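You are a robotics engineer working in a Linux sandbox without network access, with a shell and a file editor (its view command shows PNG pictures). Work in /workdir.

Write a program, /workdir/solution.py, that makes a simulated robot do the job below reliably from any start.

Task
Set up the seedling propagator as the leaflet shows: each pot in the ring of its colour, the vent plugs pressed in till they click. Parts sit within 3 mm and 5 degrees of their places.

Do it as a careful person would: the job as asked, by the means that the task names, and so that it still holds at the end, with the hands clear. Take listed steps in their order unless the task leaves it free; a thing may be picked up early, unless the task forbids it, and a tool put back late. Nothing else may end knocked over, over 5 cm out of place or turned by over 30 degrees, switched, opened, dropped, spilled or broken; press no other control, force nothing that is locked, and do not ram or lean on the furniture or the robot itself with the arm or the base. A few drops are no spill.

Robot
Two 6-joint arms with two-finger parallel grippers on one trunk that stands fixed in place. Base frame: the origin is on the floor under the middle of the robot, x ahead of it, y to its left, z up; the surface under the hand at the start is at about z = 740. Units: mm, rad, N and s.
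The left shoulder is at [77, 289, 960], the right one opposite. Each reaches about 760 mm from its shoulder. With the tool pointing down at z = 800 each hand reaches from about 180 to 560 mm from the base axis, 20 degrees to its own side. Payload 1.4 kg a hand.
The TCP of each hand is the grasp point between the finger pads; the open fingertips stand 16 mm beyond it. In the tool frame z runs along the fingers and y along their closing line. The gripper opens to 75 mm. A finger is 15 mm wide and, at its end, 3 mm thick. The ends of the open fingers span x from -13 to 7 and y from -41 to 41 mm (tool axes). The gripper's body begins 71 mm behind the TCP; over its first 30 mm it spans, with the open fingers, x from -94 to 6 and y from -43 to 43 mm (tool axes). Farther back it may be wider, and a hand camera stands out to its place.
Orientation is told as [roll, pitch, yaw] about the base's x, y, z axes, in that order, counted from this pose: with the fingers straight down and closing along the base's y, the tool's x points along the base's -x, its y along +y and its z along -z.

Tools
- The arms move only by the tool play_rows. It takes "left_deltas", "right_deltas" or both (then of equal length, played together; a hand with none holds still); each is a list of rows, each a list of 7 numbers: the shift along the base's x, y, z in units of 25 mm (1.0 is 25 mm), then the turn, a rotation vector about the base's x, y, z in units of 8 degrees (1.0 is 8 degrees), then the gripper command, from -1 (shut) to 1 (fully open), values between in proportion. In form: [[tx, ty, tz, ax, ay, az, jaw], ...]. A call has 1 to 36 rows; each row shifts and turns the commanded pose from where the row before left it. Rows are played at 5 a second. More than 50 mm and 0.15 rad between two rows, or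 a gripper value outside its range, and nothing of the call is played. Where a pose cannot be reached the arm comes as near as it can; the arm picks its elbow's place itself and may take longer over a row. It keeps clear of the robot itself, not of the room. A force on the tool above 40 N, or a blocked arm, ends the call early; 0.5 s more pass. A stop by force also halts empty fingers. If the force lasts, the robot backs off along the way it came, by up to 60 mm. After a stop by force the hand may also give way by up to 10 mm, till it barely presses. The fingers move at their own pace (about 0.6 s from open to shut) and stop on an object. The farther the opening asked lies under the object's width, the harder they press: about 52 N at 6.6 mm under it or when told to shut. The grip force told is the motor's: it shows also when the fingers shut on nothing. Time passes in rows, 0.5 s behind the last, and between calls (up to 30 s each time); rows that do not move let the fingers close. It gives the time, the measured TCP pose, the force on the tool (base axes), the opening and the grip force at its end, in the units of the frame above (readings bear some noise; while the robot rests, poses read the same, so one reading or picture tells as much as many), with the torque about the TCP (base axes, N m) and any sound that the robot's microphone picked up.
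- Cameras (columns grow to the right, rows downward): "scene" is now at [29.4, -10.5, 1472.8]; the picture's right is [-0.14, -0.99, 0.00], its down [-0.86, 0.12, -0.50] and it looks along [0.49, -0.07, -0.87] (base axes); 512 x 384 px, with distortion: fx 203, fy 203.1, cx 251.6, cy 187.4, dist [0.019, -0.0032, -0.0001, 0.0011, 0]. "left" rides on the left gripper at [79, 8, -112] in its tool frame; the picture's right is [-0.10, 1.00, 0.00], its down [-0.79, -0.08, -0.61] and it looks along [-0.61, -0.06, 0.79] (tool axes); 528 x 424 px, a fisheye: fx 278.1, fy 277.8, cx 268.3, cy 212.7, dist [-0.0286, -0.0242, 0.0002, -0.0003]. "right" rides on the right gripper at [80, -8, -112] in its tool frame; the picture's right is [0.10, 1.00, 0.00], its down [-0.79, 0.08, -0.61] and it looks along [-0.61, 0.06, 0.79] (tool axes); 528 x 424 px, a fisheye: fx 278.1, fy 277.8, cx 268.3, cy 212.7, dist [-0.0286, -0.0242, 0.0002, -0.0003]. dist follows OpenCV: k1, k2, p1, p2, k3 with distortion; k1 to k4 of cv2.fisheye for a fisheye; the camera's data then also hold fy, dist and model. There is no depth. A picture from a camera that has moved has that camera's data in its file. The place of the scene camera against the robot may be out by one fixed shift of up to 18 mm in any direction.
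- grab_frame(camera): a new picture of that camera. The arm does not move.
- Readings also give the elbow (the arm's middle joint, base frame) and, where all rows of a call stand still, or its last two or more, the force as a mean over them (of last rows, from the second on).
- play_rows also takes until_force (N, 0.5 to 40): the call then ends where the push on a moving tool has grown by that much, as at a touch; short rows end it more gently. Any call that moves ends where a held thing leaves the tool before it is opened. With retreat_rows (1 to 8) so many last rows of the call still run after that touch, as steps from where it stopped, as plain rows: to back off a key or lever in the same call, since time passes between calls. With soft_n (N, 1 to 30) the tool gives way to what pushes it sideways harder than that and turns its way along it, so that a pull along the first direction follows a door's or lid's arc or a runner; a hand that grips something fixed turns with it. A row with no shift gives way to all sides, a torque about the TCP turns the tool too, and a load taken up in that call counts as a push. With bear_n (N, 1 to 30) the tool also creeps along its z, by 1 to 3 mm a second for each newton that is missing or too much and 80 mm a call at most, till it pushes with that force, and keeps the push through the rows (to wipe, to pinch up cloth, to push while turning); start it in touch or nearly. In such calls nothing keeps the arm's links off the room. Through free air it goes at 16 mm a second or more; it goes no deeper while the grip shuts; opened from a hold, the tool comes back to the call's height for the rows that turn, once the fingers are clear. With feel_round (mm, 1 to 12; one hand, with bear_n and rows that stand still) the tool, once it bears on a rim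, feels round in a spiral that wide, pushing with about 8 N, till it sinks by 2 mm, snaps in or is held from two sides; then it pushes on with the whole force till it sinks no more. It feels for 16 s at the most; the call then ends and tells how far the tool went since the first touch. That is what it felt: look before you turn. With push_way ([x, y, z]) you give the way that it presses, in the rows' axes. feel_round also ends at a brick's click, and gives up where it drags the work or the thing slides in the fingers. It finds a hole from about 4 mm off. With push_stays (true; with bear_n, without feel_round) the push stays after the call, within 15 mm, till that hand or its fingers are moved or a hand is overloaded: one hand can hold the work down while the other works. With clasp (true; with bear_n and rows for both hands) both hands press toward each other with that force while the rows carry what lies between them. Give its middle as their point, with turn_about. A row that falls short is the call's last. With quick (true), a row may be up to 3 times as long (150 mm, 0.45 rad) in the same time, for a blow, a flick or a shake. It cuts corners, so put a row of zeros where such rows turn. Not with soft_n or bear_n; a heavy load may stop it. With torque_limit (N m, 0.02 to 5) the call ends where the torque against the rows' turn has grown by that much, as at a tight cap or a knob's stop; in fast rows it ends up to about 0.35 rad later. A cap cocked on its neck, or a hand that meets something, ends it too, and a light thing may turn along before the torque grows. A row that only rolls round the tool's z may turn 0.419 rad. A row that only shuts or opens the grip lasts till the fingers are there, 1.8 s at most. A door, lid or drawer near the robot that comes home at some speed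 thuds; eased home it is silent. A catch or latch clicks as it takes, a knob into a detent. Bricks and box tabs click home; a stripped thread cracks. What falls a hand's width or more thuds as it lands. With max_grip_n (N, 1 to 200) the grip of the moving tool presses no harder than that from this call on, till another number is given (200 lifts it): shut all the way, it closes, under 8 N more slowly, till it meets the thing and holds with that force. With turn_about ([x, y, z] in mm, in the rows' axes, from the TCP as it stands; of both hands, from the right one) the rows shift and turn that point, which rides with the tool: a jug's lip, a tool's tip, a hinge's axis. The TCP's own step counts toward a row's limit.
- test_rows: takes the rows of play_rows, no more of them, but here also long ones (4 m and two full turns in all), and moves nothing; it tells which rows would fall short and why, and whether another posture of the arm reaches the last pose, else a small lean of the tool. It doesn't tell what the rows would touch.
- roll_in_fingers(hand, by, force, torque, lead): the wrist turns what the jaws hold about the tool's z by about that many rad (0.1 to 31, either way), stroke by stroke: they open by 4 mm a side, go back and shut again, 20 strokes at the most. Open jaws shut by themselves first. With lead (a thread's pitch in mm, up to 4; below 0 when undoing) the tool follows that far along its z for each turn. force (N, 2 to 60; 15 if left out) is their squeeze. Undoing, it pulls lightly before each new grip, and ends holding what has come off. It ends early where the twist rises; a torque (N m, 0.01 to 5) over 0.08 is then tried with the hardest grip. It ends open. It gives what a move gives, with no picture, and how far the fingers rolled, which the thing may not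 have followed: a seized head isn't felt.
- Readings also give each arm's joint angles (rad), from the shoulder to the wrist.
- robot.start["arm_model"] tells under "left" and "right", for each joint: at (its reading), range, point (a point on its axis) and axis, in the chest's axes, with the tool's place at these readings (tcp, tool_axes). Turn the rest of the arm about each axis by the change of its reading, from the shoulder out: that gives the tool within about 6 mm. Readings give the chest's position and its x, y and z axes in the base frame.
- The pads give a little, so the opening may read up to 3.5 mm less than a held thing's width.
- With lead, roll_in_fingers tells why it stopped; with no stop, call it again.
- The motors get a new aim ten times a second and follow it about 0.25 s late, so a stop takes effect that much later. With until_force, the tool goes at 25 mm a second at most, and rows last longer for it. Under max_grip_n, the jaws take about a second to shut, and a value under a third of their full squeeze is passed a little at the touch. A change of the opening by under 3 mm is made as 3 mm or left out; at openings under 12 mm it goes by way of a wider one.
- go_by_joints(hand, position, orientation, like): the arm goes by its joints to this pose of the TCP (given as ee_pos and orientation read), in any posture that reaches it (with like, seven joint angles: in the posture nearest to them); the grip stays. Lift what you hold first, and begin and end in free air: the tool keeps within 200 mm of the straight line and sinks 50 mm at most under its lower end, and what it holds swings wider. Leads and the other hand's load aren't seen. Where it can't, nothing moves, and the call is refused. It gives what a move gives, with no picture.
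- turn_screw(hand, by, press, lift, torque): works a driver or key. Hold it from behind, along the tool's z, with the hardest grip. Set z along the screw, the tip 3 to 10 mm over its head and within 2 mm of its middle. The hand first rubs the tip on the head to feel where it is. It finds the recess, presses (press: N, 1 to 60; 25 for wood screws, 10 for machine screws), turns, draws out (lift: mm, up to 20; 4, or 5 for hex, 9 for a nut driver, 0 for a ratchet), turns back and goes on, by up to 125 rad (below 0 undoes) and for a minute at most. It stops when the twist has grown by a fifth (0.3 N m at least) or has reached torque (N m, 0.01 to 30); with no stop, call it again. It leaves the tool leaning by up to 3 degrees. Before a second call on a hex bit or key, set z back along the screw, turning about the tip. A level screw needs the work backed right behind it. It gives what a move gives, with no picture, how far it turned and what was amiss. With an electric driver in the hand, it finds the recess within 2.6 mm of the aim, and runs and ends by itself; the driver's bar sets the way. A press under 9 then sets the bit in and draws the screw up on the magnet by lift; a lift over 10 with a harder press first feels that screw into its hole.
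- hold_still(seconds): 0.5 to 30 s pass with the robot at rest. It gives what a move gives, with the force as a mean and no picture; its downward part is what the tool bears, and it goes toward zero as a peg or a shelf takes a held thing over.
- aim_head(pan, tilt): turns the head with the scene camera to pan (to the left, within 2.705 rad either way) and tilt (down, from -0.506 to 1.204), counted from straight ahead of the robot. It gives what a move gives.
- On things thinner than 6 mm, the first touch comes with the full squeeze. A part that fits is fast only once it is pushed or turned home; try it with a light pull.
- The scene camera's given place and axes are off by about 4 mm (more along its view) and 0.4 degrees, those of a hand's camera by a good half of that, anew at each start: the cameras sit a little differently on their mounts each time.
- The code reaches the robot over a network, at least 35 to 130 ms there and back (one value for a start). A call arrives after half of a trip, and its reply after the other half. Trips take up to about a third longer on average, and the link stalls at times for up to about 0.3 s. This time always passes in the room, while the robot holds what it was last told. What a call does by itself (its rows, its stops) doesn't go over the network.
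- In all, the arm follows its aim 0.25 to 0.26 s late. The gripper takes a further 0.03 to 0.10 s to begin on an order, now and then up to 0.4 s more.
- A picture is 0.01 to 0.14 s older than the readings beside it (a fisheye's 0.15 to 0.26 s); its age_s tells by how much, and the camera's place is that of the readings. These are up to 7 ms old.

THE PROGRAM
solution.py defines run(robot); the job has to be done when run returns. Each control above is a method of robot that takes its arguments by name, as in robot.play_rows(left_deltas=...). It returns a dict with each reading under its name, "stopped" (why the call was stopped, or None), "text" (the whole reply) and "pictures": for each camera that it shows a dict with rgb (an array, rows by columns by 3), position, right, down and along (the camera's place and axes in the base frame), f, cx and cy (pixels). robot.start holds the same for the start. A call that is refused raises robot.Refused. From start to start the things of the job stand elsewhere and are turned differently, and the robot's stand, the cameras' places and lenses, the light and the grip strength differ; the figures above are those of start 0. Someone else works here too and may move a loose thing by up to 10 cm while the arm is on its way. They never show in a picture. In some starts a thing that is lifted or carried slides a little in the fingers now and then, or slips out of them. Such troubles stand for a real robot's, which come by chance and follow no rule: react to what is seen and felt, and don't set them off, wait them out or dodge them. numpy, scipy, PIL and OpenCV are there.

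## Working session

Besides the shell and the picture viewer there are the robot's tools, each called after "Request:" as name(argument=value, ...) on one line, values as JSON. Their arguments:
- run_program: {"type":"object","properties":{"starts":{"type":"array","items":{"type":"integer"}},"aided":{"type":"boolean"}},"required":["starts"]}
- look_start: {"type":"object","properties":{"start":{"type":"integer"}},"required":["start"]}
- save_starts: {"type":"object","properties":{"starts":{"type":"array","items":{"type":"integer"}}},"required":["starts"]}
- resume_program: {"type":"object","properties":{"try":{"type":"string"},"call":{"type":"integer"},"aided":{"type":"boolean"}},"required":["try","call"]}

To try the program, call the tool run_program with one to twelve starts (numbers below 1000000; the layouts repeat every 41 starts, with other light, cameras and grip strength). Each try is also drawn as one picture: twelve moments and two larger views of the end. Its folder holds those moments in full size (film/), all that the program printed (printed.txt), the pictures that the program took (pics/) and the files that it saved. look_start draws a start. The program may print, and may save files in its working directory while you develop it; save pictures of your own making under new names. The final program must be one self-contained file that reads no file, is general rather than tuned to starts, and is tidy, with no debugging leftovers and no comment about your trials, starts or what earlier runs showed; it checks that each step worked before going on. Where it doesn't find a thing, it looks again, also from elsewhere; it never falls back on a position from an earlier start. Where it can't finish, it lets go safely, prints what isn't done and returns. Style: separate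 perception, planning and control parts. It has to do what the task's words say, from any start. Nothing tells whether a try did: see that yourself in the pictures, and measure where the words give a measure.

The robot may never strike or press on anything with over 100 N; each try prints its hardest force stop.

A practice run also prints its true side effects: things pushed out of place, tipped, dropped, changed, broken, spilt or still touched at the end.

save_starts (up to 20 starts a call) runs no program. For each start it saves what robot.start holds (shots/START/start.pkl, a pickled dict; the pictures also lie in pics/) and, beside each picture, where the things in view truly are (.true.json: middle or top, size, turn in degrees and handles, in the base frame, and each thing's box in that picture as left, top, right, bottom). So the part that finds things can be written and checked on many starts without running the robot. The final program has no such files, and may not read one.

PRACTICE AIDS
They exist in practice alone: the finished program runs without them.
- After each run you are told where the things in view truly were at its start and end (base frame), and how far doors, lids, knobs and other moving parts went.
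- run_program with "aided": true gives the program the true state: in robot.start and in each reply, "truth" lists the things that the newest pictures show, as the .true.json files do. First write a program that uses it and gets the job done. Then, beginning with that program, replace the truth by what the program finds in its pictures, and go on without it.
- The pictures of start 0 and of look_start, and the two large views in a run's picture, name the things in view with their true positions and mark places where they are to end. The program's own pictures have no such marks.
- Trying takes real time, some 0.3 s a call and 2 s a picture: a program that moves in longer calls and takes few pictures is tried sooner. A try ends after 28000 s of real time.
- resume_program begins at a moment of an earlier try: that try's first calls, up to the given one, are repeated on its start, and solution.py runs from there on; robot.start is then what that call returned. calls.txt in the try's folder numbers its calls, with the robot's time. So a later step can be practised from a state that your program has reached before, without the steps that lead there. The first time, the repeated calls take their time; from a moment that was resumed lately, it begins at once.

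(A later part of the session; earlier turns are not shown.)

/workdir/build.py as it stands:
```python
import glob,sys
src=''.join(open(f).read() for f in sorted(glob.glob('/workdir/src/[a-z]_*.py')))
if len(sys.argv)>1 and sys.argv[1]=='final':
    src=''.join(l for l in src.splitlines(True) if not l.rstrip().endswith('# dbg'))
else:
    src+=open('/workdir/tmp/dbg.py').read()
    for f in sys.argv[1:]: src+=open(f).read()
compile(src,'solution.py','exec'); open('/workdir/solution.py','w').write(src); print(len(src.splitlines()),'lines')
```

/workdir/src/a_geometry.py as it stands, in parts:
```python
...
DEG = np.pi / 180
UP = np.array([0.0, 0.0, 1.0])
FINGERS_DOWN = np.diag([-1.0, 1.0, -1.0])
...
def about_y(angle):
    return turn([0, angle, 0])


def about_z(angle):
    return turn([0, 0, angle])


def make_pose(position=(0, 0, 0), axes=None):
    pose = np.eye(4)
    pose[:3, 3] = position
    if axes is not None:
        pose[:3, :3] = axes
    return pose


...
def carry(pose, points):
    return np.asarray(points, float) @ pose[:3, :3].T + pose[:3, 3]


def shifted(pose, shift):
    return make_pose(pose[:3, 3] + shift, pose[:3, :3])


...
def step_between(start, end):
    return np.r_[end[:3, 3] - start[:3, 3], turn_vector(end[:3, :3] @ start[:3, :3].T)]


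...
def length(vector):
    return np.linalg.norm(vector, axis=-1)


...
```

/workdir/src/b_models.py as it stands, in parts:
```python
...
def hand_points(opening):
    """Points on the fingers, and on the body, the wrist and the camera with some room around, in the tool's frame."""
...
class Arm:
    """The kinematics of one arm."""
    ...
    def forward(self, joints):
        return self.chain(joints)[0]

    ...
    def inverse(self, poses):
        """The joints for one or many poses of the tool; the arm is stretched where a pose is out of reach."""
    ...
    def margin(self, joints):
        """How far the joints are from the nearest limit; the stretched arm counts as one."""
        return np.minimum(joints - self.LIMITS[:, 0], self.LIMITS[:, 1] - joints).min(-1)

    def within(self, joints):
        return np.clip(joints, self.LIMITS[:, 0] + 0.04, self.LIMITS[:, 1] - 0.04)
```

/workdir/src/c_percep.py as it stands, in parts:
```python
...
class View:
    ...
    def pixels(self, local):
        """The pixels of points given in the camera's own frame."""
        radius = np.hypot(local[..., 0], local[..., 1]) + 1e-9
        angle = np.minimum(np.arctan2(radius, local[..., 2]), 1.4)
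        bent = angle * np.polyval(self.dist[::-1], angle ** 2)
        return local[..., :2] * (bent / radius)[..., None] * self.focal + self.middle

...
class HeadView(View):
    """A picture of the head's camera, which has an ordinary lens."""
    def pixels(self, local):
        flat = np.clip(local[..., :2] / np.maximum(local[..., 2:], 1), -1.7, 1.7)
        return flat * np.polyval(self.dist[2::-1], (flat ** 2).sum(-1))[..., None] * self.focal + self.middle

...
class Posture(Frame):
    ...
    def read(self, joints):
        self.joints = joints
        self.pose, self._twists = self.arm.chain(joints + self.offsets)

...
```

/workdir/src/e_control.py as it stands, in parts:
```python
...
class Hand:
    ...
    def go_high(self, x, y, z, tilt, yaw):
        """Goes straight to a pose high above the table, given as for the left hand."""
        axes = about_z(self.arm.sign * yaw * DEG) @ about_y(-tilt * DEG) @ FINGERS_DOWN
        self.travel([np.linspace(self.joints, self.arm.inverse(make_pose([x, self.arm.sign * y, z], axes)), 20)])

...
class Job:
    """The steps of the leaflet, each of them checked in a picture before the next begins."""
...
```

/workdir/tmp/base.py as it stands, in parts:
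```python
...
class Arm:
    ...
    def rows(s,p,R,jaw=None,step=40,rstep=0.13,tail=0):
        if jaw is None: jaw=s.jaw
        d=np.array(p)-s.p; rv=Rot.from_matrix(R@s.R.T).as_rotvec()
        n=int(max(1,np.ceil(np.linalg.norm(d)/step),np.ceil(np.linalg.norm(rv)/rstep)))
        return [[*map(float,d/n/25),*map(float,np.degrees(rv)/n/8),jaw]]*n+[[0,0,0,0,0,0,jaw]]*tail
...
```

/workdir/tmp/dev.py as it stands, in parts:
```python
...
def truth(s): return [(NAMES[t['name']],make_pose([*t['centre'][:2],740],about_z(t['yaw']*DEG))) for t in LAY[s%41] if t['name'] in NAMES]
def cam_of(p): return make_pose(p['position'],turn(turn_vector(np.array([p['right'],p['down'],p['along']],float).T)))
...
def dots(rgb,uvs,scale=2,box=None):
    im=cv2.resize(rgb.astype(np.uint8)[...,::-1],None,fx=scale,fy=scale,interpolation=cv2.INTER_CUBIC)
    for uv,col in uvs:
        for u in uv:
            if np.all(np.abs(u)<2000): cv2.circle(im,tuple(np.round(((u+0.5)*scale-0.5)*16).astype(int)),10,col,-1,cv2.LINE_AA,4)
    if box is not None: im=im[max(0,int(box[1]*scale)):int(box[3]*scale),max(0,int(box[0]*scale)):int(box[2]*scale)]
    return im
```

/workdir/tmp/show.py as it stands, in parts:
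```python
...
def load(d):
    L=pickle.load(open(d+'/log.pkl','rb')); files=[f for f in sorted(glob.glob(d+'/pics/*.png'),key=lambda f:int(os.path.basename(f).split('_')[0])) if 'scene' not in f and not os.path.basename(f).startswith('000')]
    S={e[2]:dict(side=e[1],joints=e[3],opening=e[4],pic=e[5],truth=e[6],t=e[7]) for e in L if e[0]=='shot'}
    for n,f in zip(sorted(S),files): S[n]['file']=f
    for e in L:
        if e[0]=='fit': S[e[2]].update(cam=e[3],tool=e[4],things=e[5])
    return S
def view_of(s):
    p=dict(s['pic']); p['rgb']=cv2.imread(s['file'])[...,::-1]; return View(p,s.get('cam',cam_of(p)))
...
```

View /workdir/start0/pics/000_scene.png

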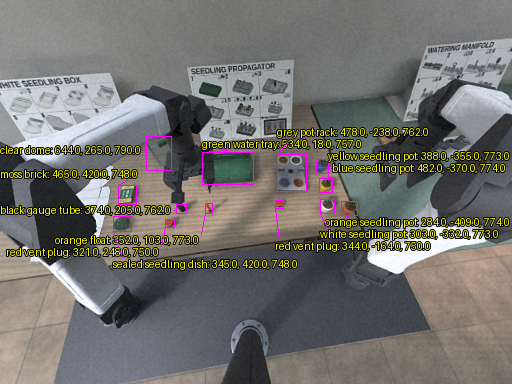

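```bash
cd /workdir && tail -32 runs/012_start11/calls.txt | cut -c1-260; cat > /tmp/q.py <<'E'
exec(open('/workdir/tmp/dev.py').read())
L=pickle.load(open('runs/012_start11/log.pkl','rb'))
A=Arm('right')
for e in L:
    if e[0]=='play' and 347<e[7]<372:
        c=e[2]
        if len(c): print(round(e[7],1),len(c),'cmd',c[-1].round(2),A.forward(c[-1])[:3,3].round(0),'got',e[3].round(2),A.forward(e[3])[:3,3].round(0),e[5])
E
python /tmp/q.py
```

```text
229 341.0 s grab_frame
230 342.8 s play_rows
231 344.0 s play_rows
232 344.1 s grab_frame
233 345.7 s play_rows
234 347.5 s play_rows
235 347.5 s grab_frame
236 349.2 s play_rows
237 354.3 s play_rows
238 354.4 s grab_frame
239 355.5 s play_rows
240 356.3 s play_rows
241 357.1 s play_rows
242 357.9 s play_rows
243 358.6 s play_rows
244 358.7 s grab_frame
245 359.8 s play_rows
246 360.6 s play_rows
247 361.4 s play_rows
248 362.2 s play_rows
249 363.0 s play_rows
250 363.0 s grab_frame
251 364.0 s play_rows
252 364.8 s play_rows
253 365.6 s play_rows
254 366.4 s play_rows
255 367.1 s play_rows
256 370.3 s play_rows
257 371.6 s play_rows
258 373.8 s play_rows
259 375.0 s play_rows
260 377.9 s play_rows
347.5 5 cmd [0.72 0.77 1.35 0.84 1.6  0.36] [390.   4. 830.] got [0.72 0.8  1.35 0.84 1.6  0.36] [389.  -0. 818.] [ 0.5  0.3 -1.2]
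354.3 26 cmd [ 0.27 -0.13  2.57  0.57  1.56  0.03] [ 233. -249.  830.] got [ 0.27 -0.24  2.45  0.78  1.57  0.04] [ 237. -248.  875.] [0.5 0.5 0.6]
355.5 9 cmd [ 0.27 -0.04  2.62  0.43  1.58  0.04] [ 233. -253.  804.] got [ 0.27 -0.24  2.45  0.78  1.57  0.04] [ 236. -248.  875.] [-0.6 -0.1  0.2]
356.3 9 cmd [ 0.27 -0.04  2.62  0.43  1.58  0.04] [ 233. -253.  804.] got [ 0.27 -0.24  2.45  0.78  1.57  0.04] [ 236. -248.  875.] [-0.1  0.8 -0.2]
357.1 9 cmd [ 0.27 -0.04  2.62  0.43  1.58  0.04] [ 233. -253.  804.] got [ 0.27 -0.24  2.45  0.78  1.57  0.04] [ 236. -248.  875.] [-1.   0.4  0.9]
357.9 9 cmd [ 0.27 -0.04  2.62  0.43  1.58  0.05] [ 233. -252.  804.] got [ 0.27 -0.24  2.45  0.78  1.57  0.04] [ 236. -248.  875.] [0.8 1.1 1.3]
358.6 9 cmd [ 0.27 -0.04  2.62  0.43  1.58  0.05] [ 233. -252.  804.] got [ 0.27 -0.24  2.45  0.78  1.57  0.04] [ 236. -248.  875.] [-0.1 -0.5  0.4]
359.8 11 cmd [0.27 0.05 2.66 0.3  1.58 0.05] [ 233. -252.  782.] got [ 0.27 -0.24  2.45  0.78  1.57  0.04] [ 236. -248.  875.] [0.5 0.7 0.2]
360.6 11 cmd [0.27 0.05 2.66 0.3  1.58 0.03] [ 233. -253.  782.] got [ 0.27 -0.24  2.45  0.78  1.57  0.04] [ 236. -248.  875.] [-0.1  0.6  0.7]
361.4 11 cmd [0.27 0.05 2.66 0.3  1.58 0.03] [ 233. -253.  782.] got [ 0.27 -0.24  2.45  0.78  1.57  0.04] [ 236. -248.  875.] [0.5 0.  0.2]
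362.2 11 cmd [0.27 0.05 2.66 0.3  1.58 0.03] [ 233. -253.  782.] got [ 0.27 -0.24  2.45  0.78  1.57  0.04] [ 236. -248.  875.] [-0.6 -0.5  0.2]
363.0 11 cmd [0.27 0.05 2.66 0.3  1.58 0.03] [ 233. -253.  782.] got [ 0.27 -0.24  2.45  0.78  1.57  0.04] [ 236. -248.  875.] [-0.1  0.1  1. ]
364.0 11 cmd [0.27 0.05 2.66 0.3  1.58 0.04] [ 233. -253.  782.] got [ 0.27 -0.24  2.45  0.78  1.57  0.04] [ 236. -248.  875.] [0.  0.3 0.4]
364.8 11 cmd [0.27 0.05 2.66 0.3  1.58 0.05] [ 233. -252.  782.] got [ 0.27 -0.24  2.45  0.78  1.57  0.04] [ 236. -248.  874.] [-0.4  0.3  0.7]
365.6 11 cmd [0.27 0.05 2.66 0.3  1.58 0.05] [ 233. -252.  782.] got [ 0.27 -0.24  2.45  0.78  1.57  0.04] [ 236. -248.  874.] [ 0.   0.6 -0.1]
366.4 11 cmd [0.27 0.05 2.66 0.3  1.58 0.05] [ 233. -252.  782.] got [ 0.27 -0.24  2.45  0.78  1.57  0.04] [ 236. -248.  874.] [-0.2  0.3  0.8]
367.1 11 cmd [0.27 0.05 2.66 0.3  1.58 0.05] [ 233. -252.  782.] got [ 0.27 -0.24  2.45  0.78  1.57  0.04] [ 236. -248.  874.] [ 0.1 -0.4  0.7]
```

```bash
cd /workdir && python tmp/show.py 012_start11 1 3 24 25 26 73 74 75 && ls -t *.png tmp/*.png | head -3; cat tmp/mont.py
```

```text
tmp/m.png
tmp/m2.png
import sys, cv2, numpy as np
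def mont(files, cols, scale=1.0, out='tmp/m.png', crop=None):
    ims=[]
    for f in files:
        im=cv2.imread(f) if isinstance(f,str) else f
        if crop: im=im[crop[1]:crop[3],crop[0]:crop[2]]
        im=cv2.resize(im,None,fx=scale,fy=scale,interpolation=cv2.INTER_CUBIC)
        ims.append(im)
    h=max(i.shape[0] for i in ims); w=max(i.shape[1] for i in ims)
    rows=(len(ims)+cols-1)//cols
    M=np.zeros((rows*h,cols*w,3),np.uint8)
    for k,i in enumerate(ims):
        r,c=divmod(k,cols); M[r*h:r*h+i.shape[0],c*w:c*w+i.shape[1]]=i
    cv2.imwrite(out,M)
if __name__=='__main__':
    mont(sys.argv[4:],int(sys.argv[1]),float(sys.argv[2]),sys.argv[3])ls: cannot access '*.png': No such file or directory
```

View /workdir/tmp/m.png

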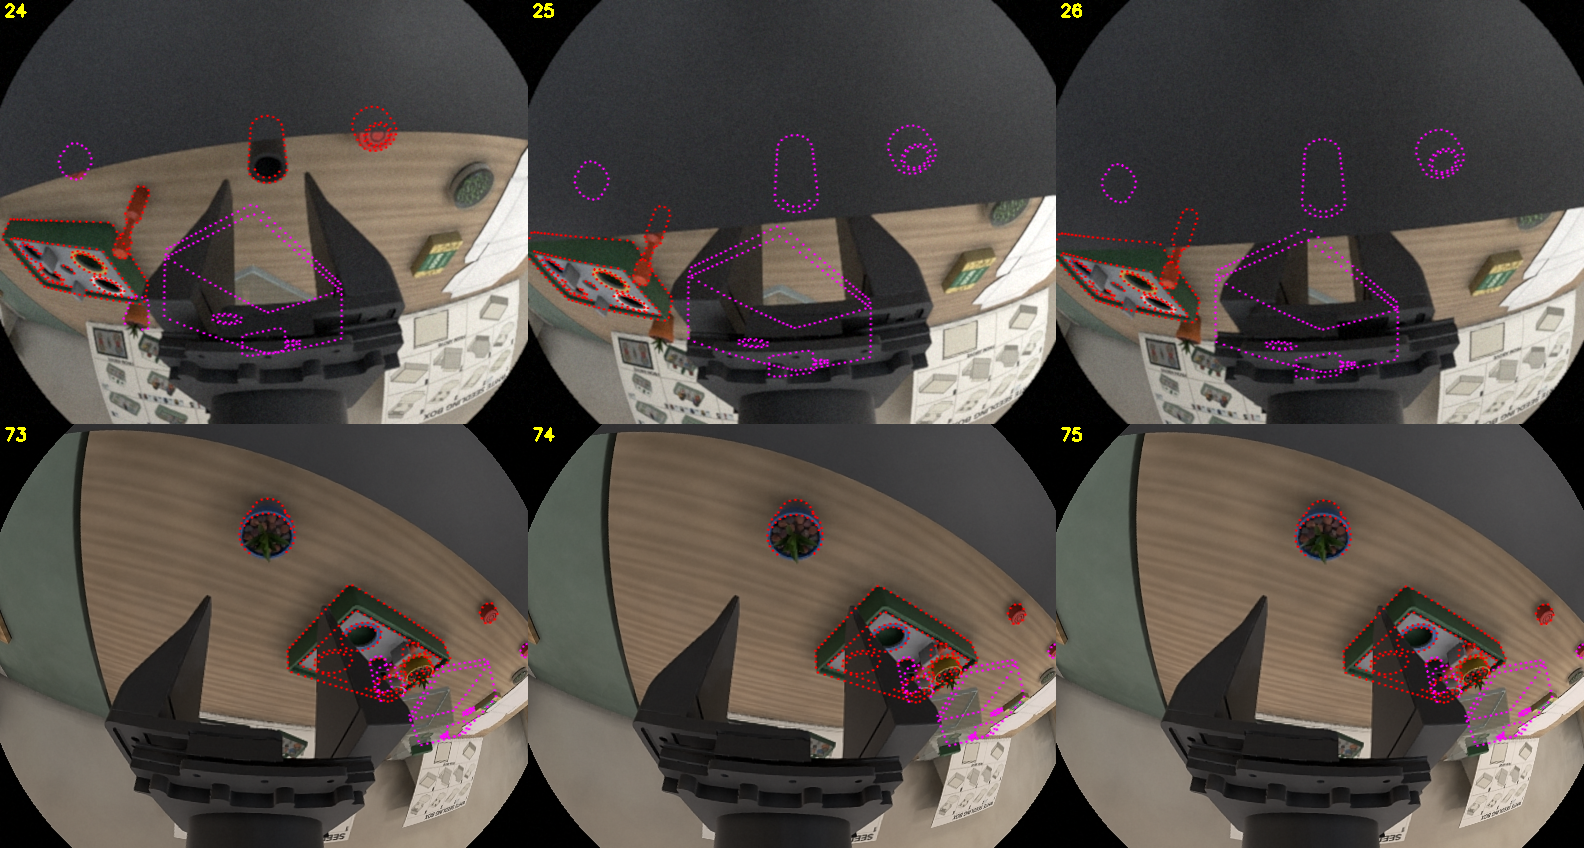

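```bash
cd /workdir && ls runs/012_start11/film; python -c "
import cv2,glob
for f in sorted(glob.glob('runs/012_start11/film/*')): print(f,cv2.imread(f).shape)" | tail -4
```

```text
00_0s.png
01_16s.png
02_34s.png
03_85s.png
04_103s.png
05_122s.png
06_154s.png
07_181s.png
08_216s.png
09_275s.png
10_334s.png
11_378s.png
runs/012_start11/film/08_216s.png (400, 640, 3)
runs/012_start11/film/09_275s.png (400, 640, 3)
runs/012_start11/film/10_334s.png (400, 640, 3)
runs/012_start11/film/11_378s.png (400, 640, 3)
```

View /workdir/runs/012_start11/film.png

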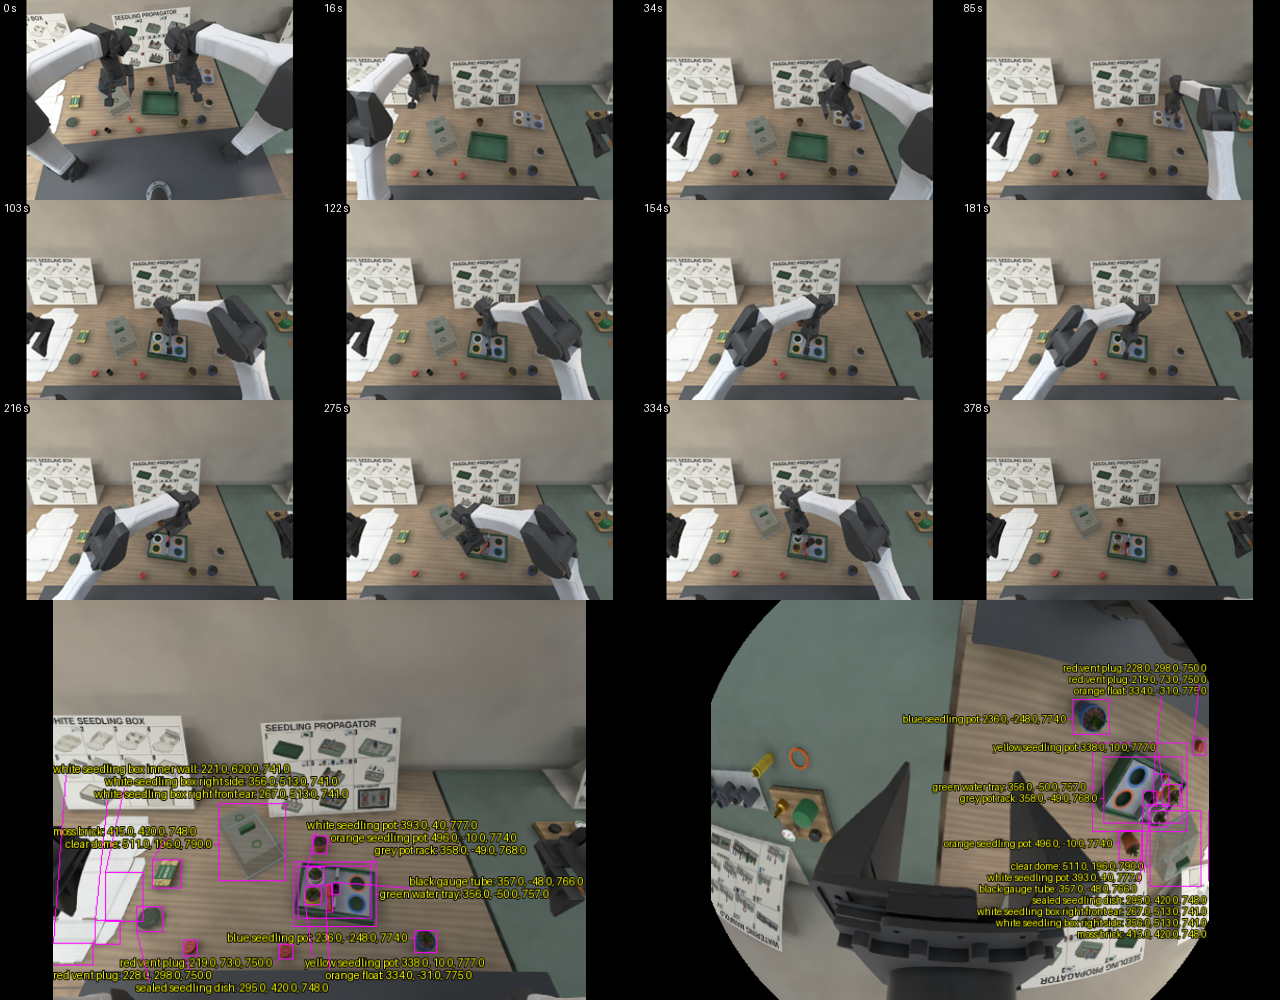

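```bash
cd /workdir && cat > /tmp/q.py <<'E'
exec(open('/workdir/tmp/show.py').read().split("if __name__")[0])
from scipy.optimize import least_squares
S=load('runs/012_start11')
obs=[]
for n,cols in ((24,range(60,500,40)),(25,[20,60,100,140,380,420,460]),(73,range(260,440,30))):
    s=S[n]; v=view_of(s); g=cv2.GaussianBlur(v.rgb,(0,0),1); w=g[...,0]-g[...,2]
    for c in cols:
        col=w[:,c]; r=np.argmax(col>12); obs.append((v,s['cam'],c,r))
    print(n,s['cam'][:3,3],[(o[2],o[3]) for o in obs if o[0] is v])
def res(p):
    out=[]
    for v,cam,c,r in obs:
        P=np.c_[np.full(2000,p[0]),np.linspace(-600,600,2000),np.full(2000,p[1])]
        out.append(length(v.pixels(carry(inverse(cam),P))-[c,r]).min())
    return out
f=least_squares(res,[165,880],loss='soft_l1',diff_step=1e-3); print(f.x,np.array(res(f.x)))
# head view of start 0
st=pickle.load(open('shots/0/start.pkl','rb')); p=st['pictures']['scene']; cam=cam_of(p); v=HeadView(p,cam)
uv=[]
for z in (f.x[1],):
    P=np.vstack([np.c_[np.full(60,f.x[0]),np.linspace(-450,450,60),np.full(60,z)]]+[np.c_[np.linspace(-200,f.x[0],20),np.full(20,y),np.full(20,z)] for y in (-450,-400,400,450)])
    uv.append((v.pixels(carry(inverse(cam),P)),(0,0,255)))
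cv2.imwrite('tmp/m.png',dots(v.rgb,uv,2))
E
python /tmp/q.py
```

```text
24 [131.02 237.1  904.76] [(60, np.int64(178)), (100, np.int64(167)), (140, np.int64(158)), (180, np.int64(151)), (220, np.int64(145)), (260, np.int64(181)), (300, np.int64(136)), (340, np.int64(133)), (380, np.int64(130)), (420, np.int64(131)), (460, np.int64(133))]
25 [130.67 236.52 884.13] [(20, np.int64(280)), (60, np.int64(305)), (100, np.int64(236)), (140, np.int64(231)), (380, np.int64(210)), (420, np.int64(206)), (460, np.int64(204))]
73 [ 145.21 -280.41  973.94] [(260, np.int64(30)), (290, np.int64(40)), (320, np.int64(52)), (350, np.int64(65)), (380, np.int64(81)), (410, np.int64(98))]
[161.02 858.22] [ 1.76  1.12  0.99  0.64  1.29 41.01  1.13  0.73  2.68  1.44  0.98 40.11 67.2   0.81  1.6   3.34  3.23  1.39 11.54 11.11 10.77  9.59  9.24  7.75]
```

View /workdir/tmp/m.png

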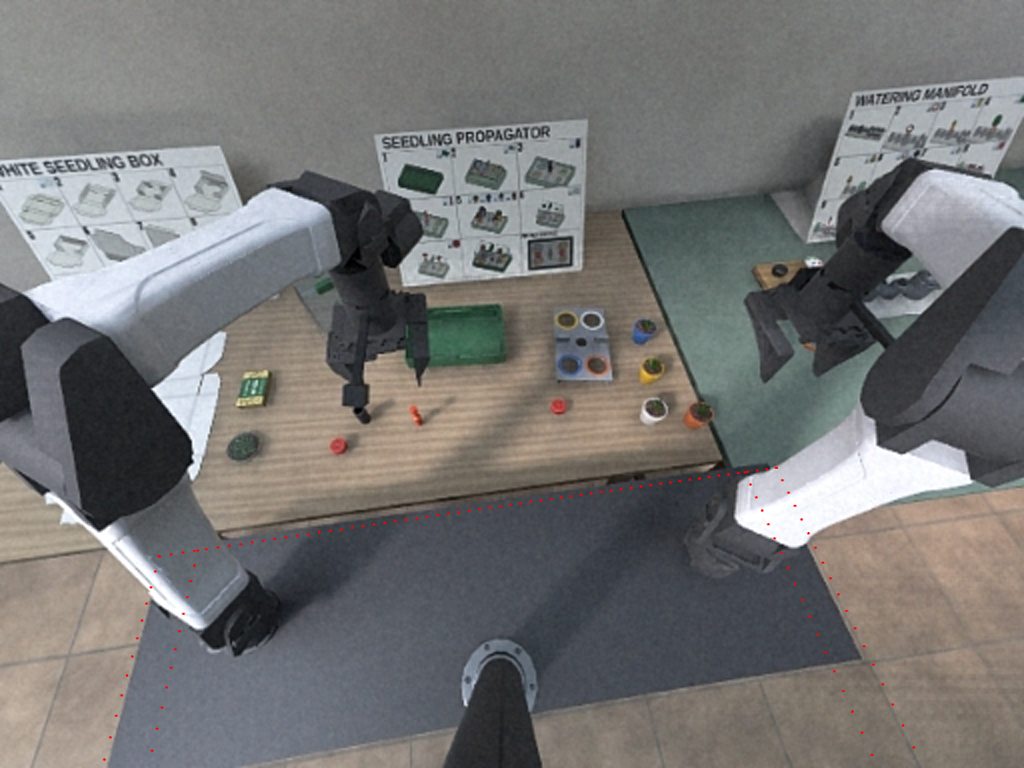

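```bash
cd /workdir && cat > tmp/exp2.py <<'E'

def run(robot):
    job = Job(robot); out = []
    rng = np.random.default_rng(1)
    for hand in job.hands: hand.go_high(330, 300, 960, 0, 0)
    for k in range(700):
        hand = job.hands[k % 2]; s = hand.arm.sign
        while True:
            x, y, tilt, yaw = rng.uniform(195, 330), rng.uniform(-60, 500), rng.uniform(-35, 45), rng.uniform(-150, 150)
            axes = about_z(yaw * DEG) @ about_y(-tilt * DEG) @ FINGERS_DOWN
            low = make_pose([x, s * y, 755], axes); top = shifted(low, 200 * UP)
            if hand.arm.margin(hand.arm.inverse(np.array([low, shifted(low, 60 * UP)]))).min() > 0.03: break
        poses = [hand.arm.forward(j) for j in np.linspace(hand.command, hand.arm.within(hand.arm.inverse(shifted(low, 100 * UP))), 7)[1:]] + [shifted(low, z * UP) for z in range(100, -1, -10)]
        last = hand.arm.forward(hand.command); rows = []
        for p in poses:
            st = step_between(last, p); last = p; rows.append([*map(float, st[:3] / 25), *map(float, st[3:] / (8 * DEG)), 0.6])
        try: r = robot.test_rows(**{hand.side + '_deltas': rows})
        except robot.Refused as e: r = {'text': 'REFUSED ' + str(e)}
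        out.append((hand.side, np.array(poses), {k: v for k, v in r.items() if k not in ('pictures', 'truth')}))
    pickle.dump(out, open('probe.pkl', 'wb'))
E
python build.py tmp/exp2.py
```

```text
1543 lines
```

Request:
run_program(starts=[11], aided=true)

```text
start 11: the program ran to its end; ended at 49 s after 702 calls; force stops 0; side effects: none; picture: runs/014_start11/film.png
truly, at the start (base frame, mm): green water tray middle [356.0, -50.0, 757.0], turned -98.0 degrees; grey pot rack middle [519.0, -300.0, 762.0], turned 79.0 degrees; clear dome middle [412.0, 202.0, 790.0], turned -152.0 degrees; orange seedling pot middle [496.0, -10.0, 774.0], turned -53.0 degrees; white seedling pot middle [322.0, -306.0, 773.0], turned 144.0 degrees; blue seedling pot middle [236.0, -248.0, 774.0], turned -68.0 degrees; yellow seedling pot middle [229.0, -155.0, 773.0], turned 35.0 degrees; black gauge tube middle [230.0, 226.0, 762.0], turned -10.0 degrees; orange float middle [272.0, 114.0, 773.0], turned 87.0 degrees; red vent plug middle [219.0, 73.0, 750.0], turned 63.0 degrees; red vent plug middle [228.0, 298.0, 750.0], turned -137.0 degrees; sealed seedling dish middle [295.0, 420.0, 748.0], turned 90.0 degrees; moss brick middle [415.0, 420.0, 748.0], turned -2.0 degrees; propagator leaflet middle [723.0, -49.0, 873.0], turned -86.0 degrees
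truly, at the end (base frame, mm): green water tray middle [356.0, -50.0, 757.0], turned -98.0 degrees; grey pot rack middle [519.0, -300.0, 762.0], turned 79.0 degrees; clear dome middle [412.0, 202.0, 790.0], turned -152.0 degrees; orange seedling pot middle [496.0, -10.0, 774.0], turned -53.0 degrees; white seedling pot middle [322.0, -306.0, 773.0], turned 144.0 degrees; blue seedling pot middle [236.0, -248.0, 774.0], turned -68.0 degrees; yellow seedling pot middle [229.0, -155.0, 773.0], turned 35.0 degrees; black gauge tube middle [230.0, 226.0, 762.0], turned -10.0 degrees; orange float middle [272.0, 114.0, 773.0], turned 87.0 degrees; red vent plug middle [219.0, 73.0, 750.0], turned 63.0 degrees; red vent plug middle [228.0, 298.0, 750.0], turned -137.0 degrees; sealed seedling dish middle [295.0, 420.0, 748.0], turned 90.0 degrees; moss brick middle [415.0, 420.0, 748.0], turned -2.0 degrees; white seedling box right side middle [356.0, 513.0, 741.0], turned to 0.0 degrees (shut 90.0, open 0.0); white seedling box right front ear middle [267.0, 513.0, 741.0], turned to -0.0 degrees (shut 90.0, open 0.0); white seedling box right back ear middle [443.0, 513.0, 741.0], turned to 0.0 degrees (shut 90.0, open 0.0)
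truly, parts that move: white seedling box right side turns from 90 (shut) to 0 (open) degrees: 0 at the start, 0 to 0 on the way, 0 at the end; white seedling box right front ear turns from 90 (shut) to 0 (open) degrees: -0 at the start, -0 to -0 on the way, -0 at the end; white seedling box right back ear turns from 90 (shut) to 0 (open) degrees: 0 at the start, 0 to 0 on the way, 0 at the end
```

```bash
cd /workdir && cat > /tmp/q.py <<'E'
import pickle,collections,re
P=pickle.load(open('runs/014_start11/probe.pkl','rb'))
print(P[0][2].keys())
c=collections.Counter(re.sub(r'[-\d.]+','N',p[2]['text'])[:260] for p in P)
for t,n in c.most_common(8): print(n,t,'\n')
for p in P:
    if 'short' in p[2]['text'] and 'No' not in p[2]['text'][:3]: print(p[2]['text'][:900]); break
E
python /tmp/q.py
```

```text
dict_keys(['stopped', 'text', 'every row is in reach'])
481 every row is in reach 

14 right hand would fall short: row N, N, N, N, N, N (row N: the arm would meet the robot's body; short by N mm and N rad; no clear posture reaches the last pose from here; it does with the tool turned by [N, N, N] rad about the base axes) 

14 left hand would fall short: row N, N, N, N, N, N, N, N (row N: the arm would meet the robot's body; short by N mm and N rad; no clear posture reaches the last pose from here; it does with the tool turned by [N, N, N] rad about the base axes) 

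11 left hand would fall short: row N, N, N, N, N, N, N, N, N (row N: the arm would meet the robot's body; short by N mm and N rad; no clear posture reaches the last pose from here; it does with the tool turned by [N, N, N] rad about the base axes) 

10 left hand would fall short: row N, N, N, N, N (row N: the arm would meet the robot's body; short by N mm and N rad; no clear posture reaches the last pose from here; it does with the tool turned by [N, N, N] rad about the base axes) 

9 left hand would fall short: row N, N, N, N, N, N, N (row N: the arm would meet the robot's body; short by N mm and N rad; no clear posture reaches the last pose from here; it does with the tool turned by [N, N, N] rad about the base axes) 

9 left hand would fall short: row N, N, N, N, N, N, N, N, N, N, N, N (row N: the arm would meet the robot's body; short by N mm and N rad; no clear posture reaches the last pose from here) 

9 left hand would fall short: row N, N, N, N, N, N (row N: the arm would meet the robot's body; short by N mm and N rad; no clear posture reaches the last pose from here; it does with the tool turned by [N, N, N] rad about the base axes) 

right hand would fall short: row 12, 13, 14, 15, 16, 17 (row 12: the arm would meet the robot's body; short by 10.0 mm and 0.0 rad; no clear posture reaches the last pose from here)
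```

```bash
cd /workdir && cat > tmp/selfcol.py <<'E'
exec(open('/workdir/tmp/dev.py').read())
import re,collections
P=pickle.load(open('runs/014_start11/probe.pkl','rb'))
D=[]; why=collections.Counter()
for side,poses,r in P:
    t=r['text']; m=re.search(r'\(row (\d+): ([^;]*);',t)
    first=int(m.group(1))-1 if m else 99
    if m: why[m.group(2)]+=1
    elif 'every' not in t: why[t[:60]]+=1; continue
    for k in range(0,min(first+1,len(poses))): D.append((side,poses[k],k==first,m.group(2) if m else ''))
print(why)
H=hand_points(60)
rows=[]
for side,T,bad,w in D:
    A=Arm(side); W=carry(T,H); j=A.inverse(T)
    plate=np.maximum(W[:,0]-160,W[:,2]-860); plate=np.where(np.abs(W[:,1])<460,plate,99)
    rad=length(W[:,:2]-A.base[:2])
    base=np.maximum(rad-50,W[:,2]-1000)
    rows.append((bad,plate.min(),base.min(),plate.argmin(),base.argmin(),*j,*carry(T,[87,0,-122])))
R=np.array(rows,float); B=R[R[:,0]>0]; G=R[R[:,0]==0]
print(len(B),len(G),len(H))
np.set_printoptions(precision=1)
print('good: min plate',np.percentile(G[:,1],[0,0.1,1,3]),'base',np.percentile(G[:,2],[0,0.1,1,3]))
print('bad plate',np.percentile(B[:,1],[5,25,50,75,90,95,100]))
o=B[B[:,1]>4]; print(len(o)); print(o[np.argsort(o[:,2])][::max(1,len(o)//40)])
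E
python tmp/selfcol.py
```

```text
Counter({"the arm would meet the robot's body": 216, 'joint 4 at its end (1 is at the shoulder)': 3})
219 10248 186
good: min plate [-56.7 -25.1  -8.3  -0.8] base [-3.1  3.2 24.8 42.3]
bad plate [-20.2 -12.9  -0.1   5.5   7.6   9.6 119.3]
78
[[   1.     5.2  -13.1 ...  128.2  278.6  945.6]
 [   1.     6.    -7.3 ...  131.5  268.8  907.2]
 [   1.    23.4   -3.8 ...  106.5 -232.6  961.1]
 ...
 [   1.     5.1  269.2 ...  307.3  -16.1  913.8]
 [   1.     6.6  274.6 ...  288.3    4.4 1003.5]
 [   1.   119.3  329.2 ...  289.6  -45.2 1002.1]]
```

```bash
cd /workdir && cat >> tmp/selfcol.py <<'E'
np.set_printoptions(threshold=10000,linewidth=200)
o=B[B[:,1]>9]; print(o)
for mp,mb in ((10,10),(10,25),(12,30),(15,35)):
    print(mp,mb,'missed',((B[:,1]>mp)&(B[:,2]>mb)).sum(),'lost good',((G[:,1]<=mp)|(G[:,2]<=mb)).mean())
# how near the parts come to the robot in the known layouts
for s in range(30):
    t=truth(s); print(s,[(n,p[:2,3].round()) for n,p in t if p[0,3]<250],end=' | ')
E
python tmp/selfcol.py | tail -22
```

```text
 [   1.     6.6  274.6 ...  288.3    4.4 1003.5]
 [   1.   119.3  329.2 ...  289.6  -45.2 1002.1]]
[[   1.     9.    72.9   87.   126.    -0.3   -0.     2.7    0.5    1.9    1.7  275.3 -251.2  878.1]
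 [   1.    55.2   -2.2  107.   164.     0.3   -0.2    2.5    0.7    1.6    0.3  126.3  248.7  960.8]
 [   1.    37.6   -0.8   70.   163.     0.4   -0.3    2.5    0.8    1.6   -0.1  130.1 -278.2  982.7]
 [   1.    42.6  231.6  131.   167.     1.1    1.     1.2    1.6    1.8   -0.3  252.4  -49.3 1004.6]
 [   1.    23.4   -3.8   82.   162.     0.6   -0.2    2.5    0.7    1.6    0.2  106.5 -232.6  961.1]
 [   1.   119.3  329.2  170.   167.     0.7    1.1    0.7    1.6    1.3    0.8  289.6  -45.2 1002.1]
 [   1.    10.1   51.1  106.   164.     0.4    0.2    2.5    0.7    1.7   -0.6  184.3 -344.   945.8]
 [   1.     9.3  200.2   87.   132.     0.8    0.5    2.1    0.6    0.9   -1.6  325.6  116.3  825. ]
 [   1.    33.   230.5  120.   165.     1.1    1.     1.1    1.6    1.7   -0.2  238.3   41.5 1004.8]
 [   1.     9.5   47.7   11.   165.    -0.6    0.3    2.3    1.     1.4    0.4  192.3 -323.2  992.8]
 [   1.    10.3  121.5   74.   137.     0.6    0.2    2.5    0.6    0.9   -1.7  300.6 -237.3  844.5]
 [   1.    10.   267.    99.   162.     1.1    0.7    1.6    0.9    1.6   -0.9  293.7   37.8  927.6]
 [   1.    53.1   -2.3  107.   162.     0.1   -0.3    2.6    0.6    1.5   -0.1  133.2  303.1  950.8]
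 [   1.    13.5   85.6  119.   143.    -0.3    0.2    2.6    0.5    1.9    1.9  321.3  274.1  854.2]
 [   1.     9.3   51.5  106.   164.     0.6    0.2    2.4    0.7    1.7   -0.6  196.1 -295.6  943.8]]
10 10 missed 6 lost good 0.08089383294301328
10 25 missed 6 lost good 0.0860655737704918
12 30 missed 4 lost good 0.10275175644028103
15 35 missed 3 lost good 0.13124512099921937
0 [] | 1 [] | 2 [] | 3 [('orange pot', array([218., -24.])), ('float', array([224., 143.]))] | 4 [('tube', array([201., -56.])), ('float', array([239.,  87.]))] | 5 [] | 6 [] | 7 [('tube', array([ 246., -205.]))] | 8 [] | 9 [] | 10 [('orange pot', array([248., -41.])), ('blue pot', array([ 218., -205.])), ('plug', array([207., 120.])), ('plug', array([239., 283.]))] | 11 [('blue pot', array([ 236., -248.])), ('yellow pot', array([ 229., -155.])), ('tube', array([230., 226.])), ('plug', array([219.,  73.])), ('plug', array([228., 298.]))] | 12 [('white pot', array([245., -58.]))] | 13 [] | 14 [] | 15 [] | 16 [] | 17 [] | 18 [] | 19 [] | 20 [] | 21 [('blue pot', array([ 225., -277.]))] | 22 [] | 23 [] | 24 [] | 25 [] | 26 [] | 27 [] | 28 [('orange pot', array([ 244., -411.])), ('blue pot', array([ 211., -221.])), ('tube', array([197., -73.])), ('float', array([195., -14.]))] | 29 [('orange pot', array([ 202., -539.]))] | 
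```

```bash
cd /workdir && grep -E "MOVE|align|entered|deeper|down|press|released|TEXT" runs/012_start24/dbg.txt | cut -c1-130 | awk '/MOVE (yellow|white|blue|orange)/{skip=1} /MOVE (rack|tube|float|dome|plug)/{skip=0} !skip'; python tmp/show.py 012_start11 2.6 2 '30:!tube:60' '34:!tube:60' '43:!tube:60' '35:!tube:60'
```

```text
  40.4 MOVE rack right w 7 tilt 15 cost 0.13 to [346. -62. 743.] cpu 50
  97.4 align [-0.8 -0.1 -0.4][-0.1  0.   0.1]
 100.2 align [-0.1 -0.5 -0.2][ 0.3 -0.2 -0. ]
 101.8 entered [0.8 0.2 2.8][-0.3  0.3  0. ] [0.9 0.4 0. ]
 103.0 deeper [ 1.  -0.6  8.3][0.  0.2 0. ] [-1.3 -0.7  0.2]
 105.0 down [ 0.7 -0.7 -3.9][-0.1  0.   0. ] [ 0.2 -0.4  0. ]
 106.2 down [-0.9 -1.6 -3.2][-0.3  0.4  0.1] [-1.  -0.2  3.4]
 107.4 down [-0.6 -2.1 -3.1][-0.3  0.4 -0. ] [-0.5 -1.5  2.7]
 108.6 down [-0.6 -2.1 -3.1][-0.3  0.4 -0. ] [-0.3  0.   2.8]
 109.8 down [-0.8 -1.9 -3.1][-0.3  0.4  0.1] [-1.7 -0.9  3.3]
 111.0 down [-1.  -1.7 -3.1][-0.3  0.4  0.1] [-0.9 -0.3  2.7]
 112.2 down [-1.  -1.8 -3. ][-0.3  0.4  0.1] [-1.4 -1.2  3.3]
 113.4 down [-1.1 -1.8 -3. ][-0.4  0.4  0.1] [-0.6 -0.7  3.3]
 116.9 released [-0.3 -2.7 -1.2][-1.8  1.   0. ]
 116.9 MOVE tube left w 22 tilt 10 cost 0.23 to [346. -58. 745.] cpu 54
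 158.1 align [-0.2  0.2 -0.1][0.2 0.1 0. ]
 159.7 entered [1.1 0.1 3.7][0.2 0.3 0. ] [-0.1  0.   1.3]
 161.1 deeper [0.4 1.7 5.9][ 0.7 -0.1  0. ] [-1.7  1.1 -0.7]
 162.9 down [ 1.3  1.2 -8.1][0.1 0.  0. ] [ 0.4  0.2 -0.1]
 164.3 down [-0.7  1.  -0.4][0.1 0.  0. ] [ 0.3 -0.7  3.2]
 168.0 released [-0.7  0.4 -0.4][ 1.8 -0.6  0. ]
 168.0 MOVE float left w 12 tilt 10 cost 0.0 to [349. -58. 745.] cpu 58
 200.1 align [ 1.5 -0.8 -0.6][-0.   0.2  0. ]
 201.7 align [ 0.1  0.9 -0.5][ 0.2  0.4 -0. ]
 208.4 align [-0.9  0.7 -0.2][ 0.2  0.1 -0. ]
 210.1 entered [ 0.5 -0.9  2. ][ 0.  0. -0.] [0.7 0.  1.1]
 211.3 deeper [ 0.9 -1.7  7.1][ 0.1  0.1 -0. ] [0.3 0.8 1.2]
 213.2 down [  2.6  -3.5 -22. ][-0.7 -0.5  0. ] [-0.3  1.  -0.1]
 214.7 down [ 2.9 -4.1 -7.9][-0.9 -0.7  0. ] [ 0.5 -0.1  0.5]
 216.1 down [ 2.6 -2.8 -5.3][-0.5 -0.5  0. ] [ 1.1 -1.1  7.9]
 217.3 down [ 2.6 -2.7 -5.1][-0.5 -0.5  0. ] [ 0.5 -0.5  6.7]
 218.5 down [ 2.  -3.1 -5.1][-0.4 -0.4  0. ] [-0.4  0.4  5.9]
 219.7 down [ 2.  -2.6 -5.2][-0.4 -0.3  0. ] [0.9 0.2 6.9]
 220.9 down [ 2.5 -2.5 -5.1][-0.4 -0.3  0. ] [-0.1  1.3  5.5]
 222.1 down [ 1.4 -2.8 -5.2][-0.4 -0.2  0. ] [-0.6  0.6  5.1]
 225.7 released [ 0.8 -2.  -5.5][-0.2  0.1  0. ]
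 421.4 MOVE dome left w 47 tilt 10 cost 0.04 to [347. -61. 766.] cpu 83
 459.1 align [-0.4  1.8 -0.4][0.3 0.1 0. ]
 462.1 align [ 0.5  0.  -0.2][ 0.1 -0.   0.1]
 463.9 entered [0.  1.3 0.7][0.3 0.1 0. ] [ 1.2 -1.7 -0.9]
 465.1 deeper [-0.5  1.2  4.9][0.3 0.  0.1] [-0.1 -0.4 -1.3]
 467.0 down [ 0.1  1.6 -1.4][0.1 0.  0.1] [ 0.9 -0.5  3.9]
 468.2 down [-0.3  1.2 -1.4][0.1 0.  0.1] [-1.2  1.7  1.5]
 469.4 down [-0.2  1.4 -1.5][0.1 0.  0.1] [0.5 0.  1.5]
 470.7 down [-0.4  1.2 -1.5][ 0.1  0.  -0. ] [-0.7 -0.3  2.1]
 471.9 down [-0.1  1.6 -1.5][ 0.2 -0.   0.1] [-0.9  0.6  2.2]
 473.1 down [-0.1  1.4 -1.2][ 0.2 -0.  -0. ] [-1.4  1.3  0.2]
 474.3 down [-0.3  1.2 -1.2][ 0.2 -0.  -0. ] [-0.1  0.4  2. ]
 475.5 down [ 0.4  1.7 -1.3][0.2 0.  0.2] [ 0.8 -0.2  3. ]
 479.0 released [-0.3  0.9 -1.5][ 0.2 -0.   0.1]
 479.0 MOVE plug right w 28 tilt 10 cost 0.04 to [398. -80. 840.] cpu 88
 529.6 align [-1.2  1.3  0.2][ 0.1  0.2 -0. ]
 536.2 align [0.9 1.5 1.4][ 0.2 -0.2 -0. ]
 540.3 align [-0.4 -0.1  0.4][ 0.2 -0.2 -0. ]
 542.0 entered [-1.7 -1.2 -0.1][-0.   0.1  0. ] [0.8 0.4 0.7]
 543.2 deeper [0.1 0.4 5.3][ 0.3 -0.4 -0. ] [-0.2  0.3  0.1]
 545.1 press 4 [ 0.7 -0.2  0.6][ 0.3 -0.5 -0. ] [ 0.5 -0.1  7.1] 26.5 False
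 546.4 press 8 [1.  0.  1.3][ 0.3 -0.7 -0. ] [-0.3  0.1  8.3] 26.5 False
 547.5 TEXT ["right joints allow a turn about the tool's z of: [2.094, -2.094]", 'heard: snap'] {'stopped': None, 'time': 547.5, '
 547.5 press 12 [ 1.3 -0.3  2.9][ 0.3 -0.8 -0. ] [-0.3  0.  11.5] 26.5 False
 548.8 press 16 [ 1.5 -0.5  3.5][ 0.4 -0.8 -0. ] [ 0.6  0.  15.8] 26.5 False
 550.0 press 20 [ 1.7 -0.4  4. ][ 0.4 -1.  -0. ] [ 0.9  0.9 20.5] 26.5 False
 551.2 press 24 [3.5 0.6 5.9][ 0.6 -1.3 -0. ] [ 1.3 -0.1 23.1] 26.5 False
 552.6 press 28 [4.5 0.7 7.2][ 0.7 -1.5 -0. ] [ 0.5 -0.4 27.3] 26.5 False
 553.8 press 32 [ 5.3  1.5 10.9][ 1.  -2.1 -0. ] [ 1.2  0.6 29.8] 26.5 False
 558.8 released [-0.7 -0.6  2. ][ 0.1 -0.2 -0. ]
 558.8 MOVE plug left w 28 tilt 10 cost 0.0 to [295. -42. 840.] cpu 94
 588.7 align [-0.6  0.1 -0.5][-0.5 -0.1 -0. ]
 590.6 entered [-0.6 -0.1  4.9][-0.1 -0.  -0. ] [ 0.5 -0.2  0.2]
 591.8 deeper [0.4 0.2 6.7][-0.2 -0.  -0. ] [ 0.2 -0.5  3.5]
 593.5 press 4 [0.4 0.1 1.5][-0.1  0.  -0. ] [ 0.2 -0.5  7.8] 26.2 False
 594.7 press 8 [ 0.4 -0.3  2.4][-0.1 -0.1 -0. ] [ 0.5 -0.5  9.3] 26.2 False
 595.9 TEXT ["left joints allow a turn about the tool's z of: [2.094, -2.094]", 'heard: snap'] {'stopped': None, 'time': 595.9, 'h
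 595.9 press 12 [1.3 0.1 3.5][-0.  -0.1 -0. ] [ 2.1 -0.6 14.4] 26.2 False
 597.1 press 16 [ 0.9 -0.6  4.5][-0.2 -0.2 -0. ] [-0.8  1.8 16. ] 26.2 False
 598.4 press 20 [ 2.  -0.3  4.8][-0.2 -0.3 -0. ] [ 0.   0.2 18.6] 26.2 False
 599.6 press 24 [ 2.1 -0.4  5.6][-0.3 -0.4 -0. ] [ 1.4  0.  22.7] 26.2 False
 600.8 press 28 [ 3.4 -1.9  7.5][-0.6 -0.6 -0. ] [ 0.5  0.2 27.6] 26.2 False
 602.0 press 32 [ 3.9 -3.4 11.7][-1.1 -1.1 -0. ] [ 0.   0.6 30.1] 26.2 False
 607.1 released [-0.1  1.2  2.4][-0.1 -0.1 -0. ]
```

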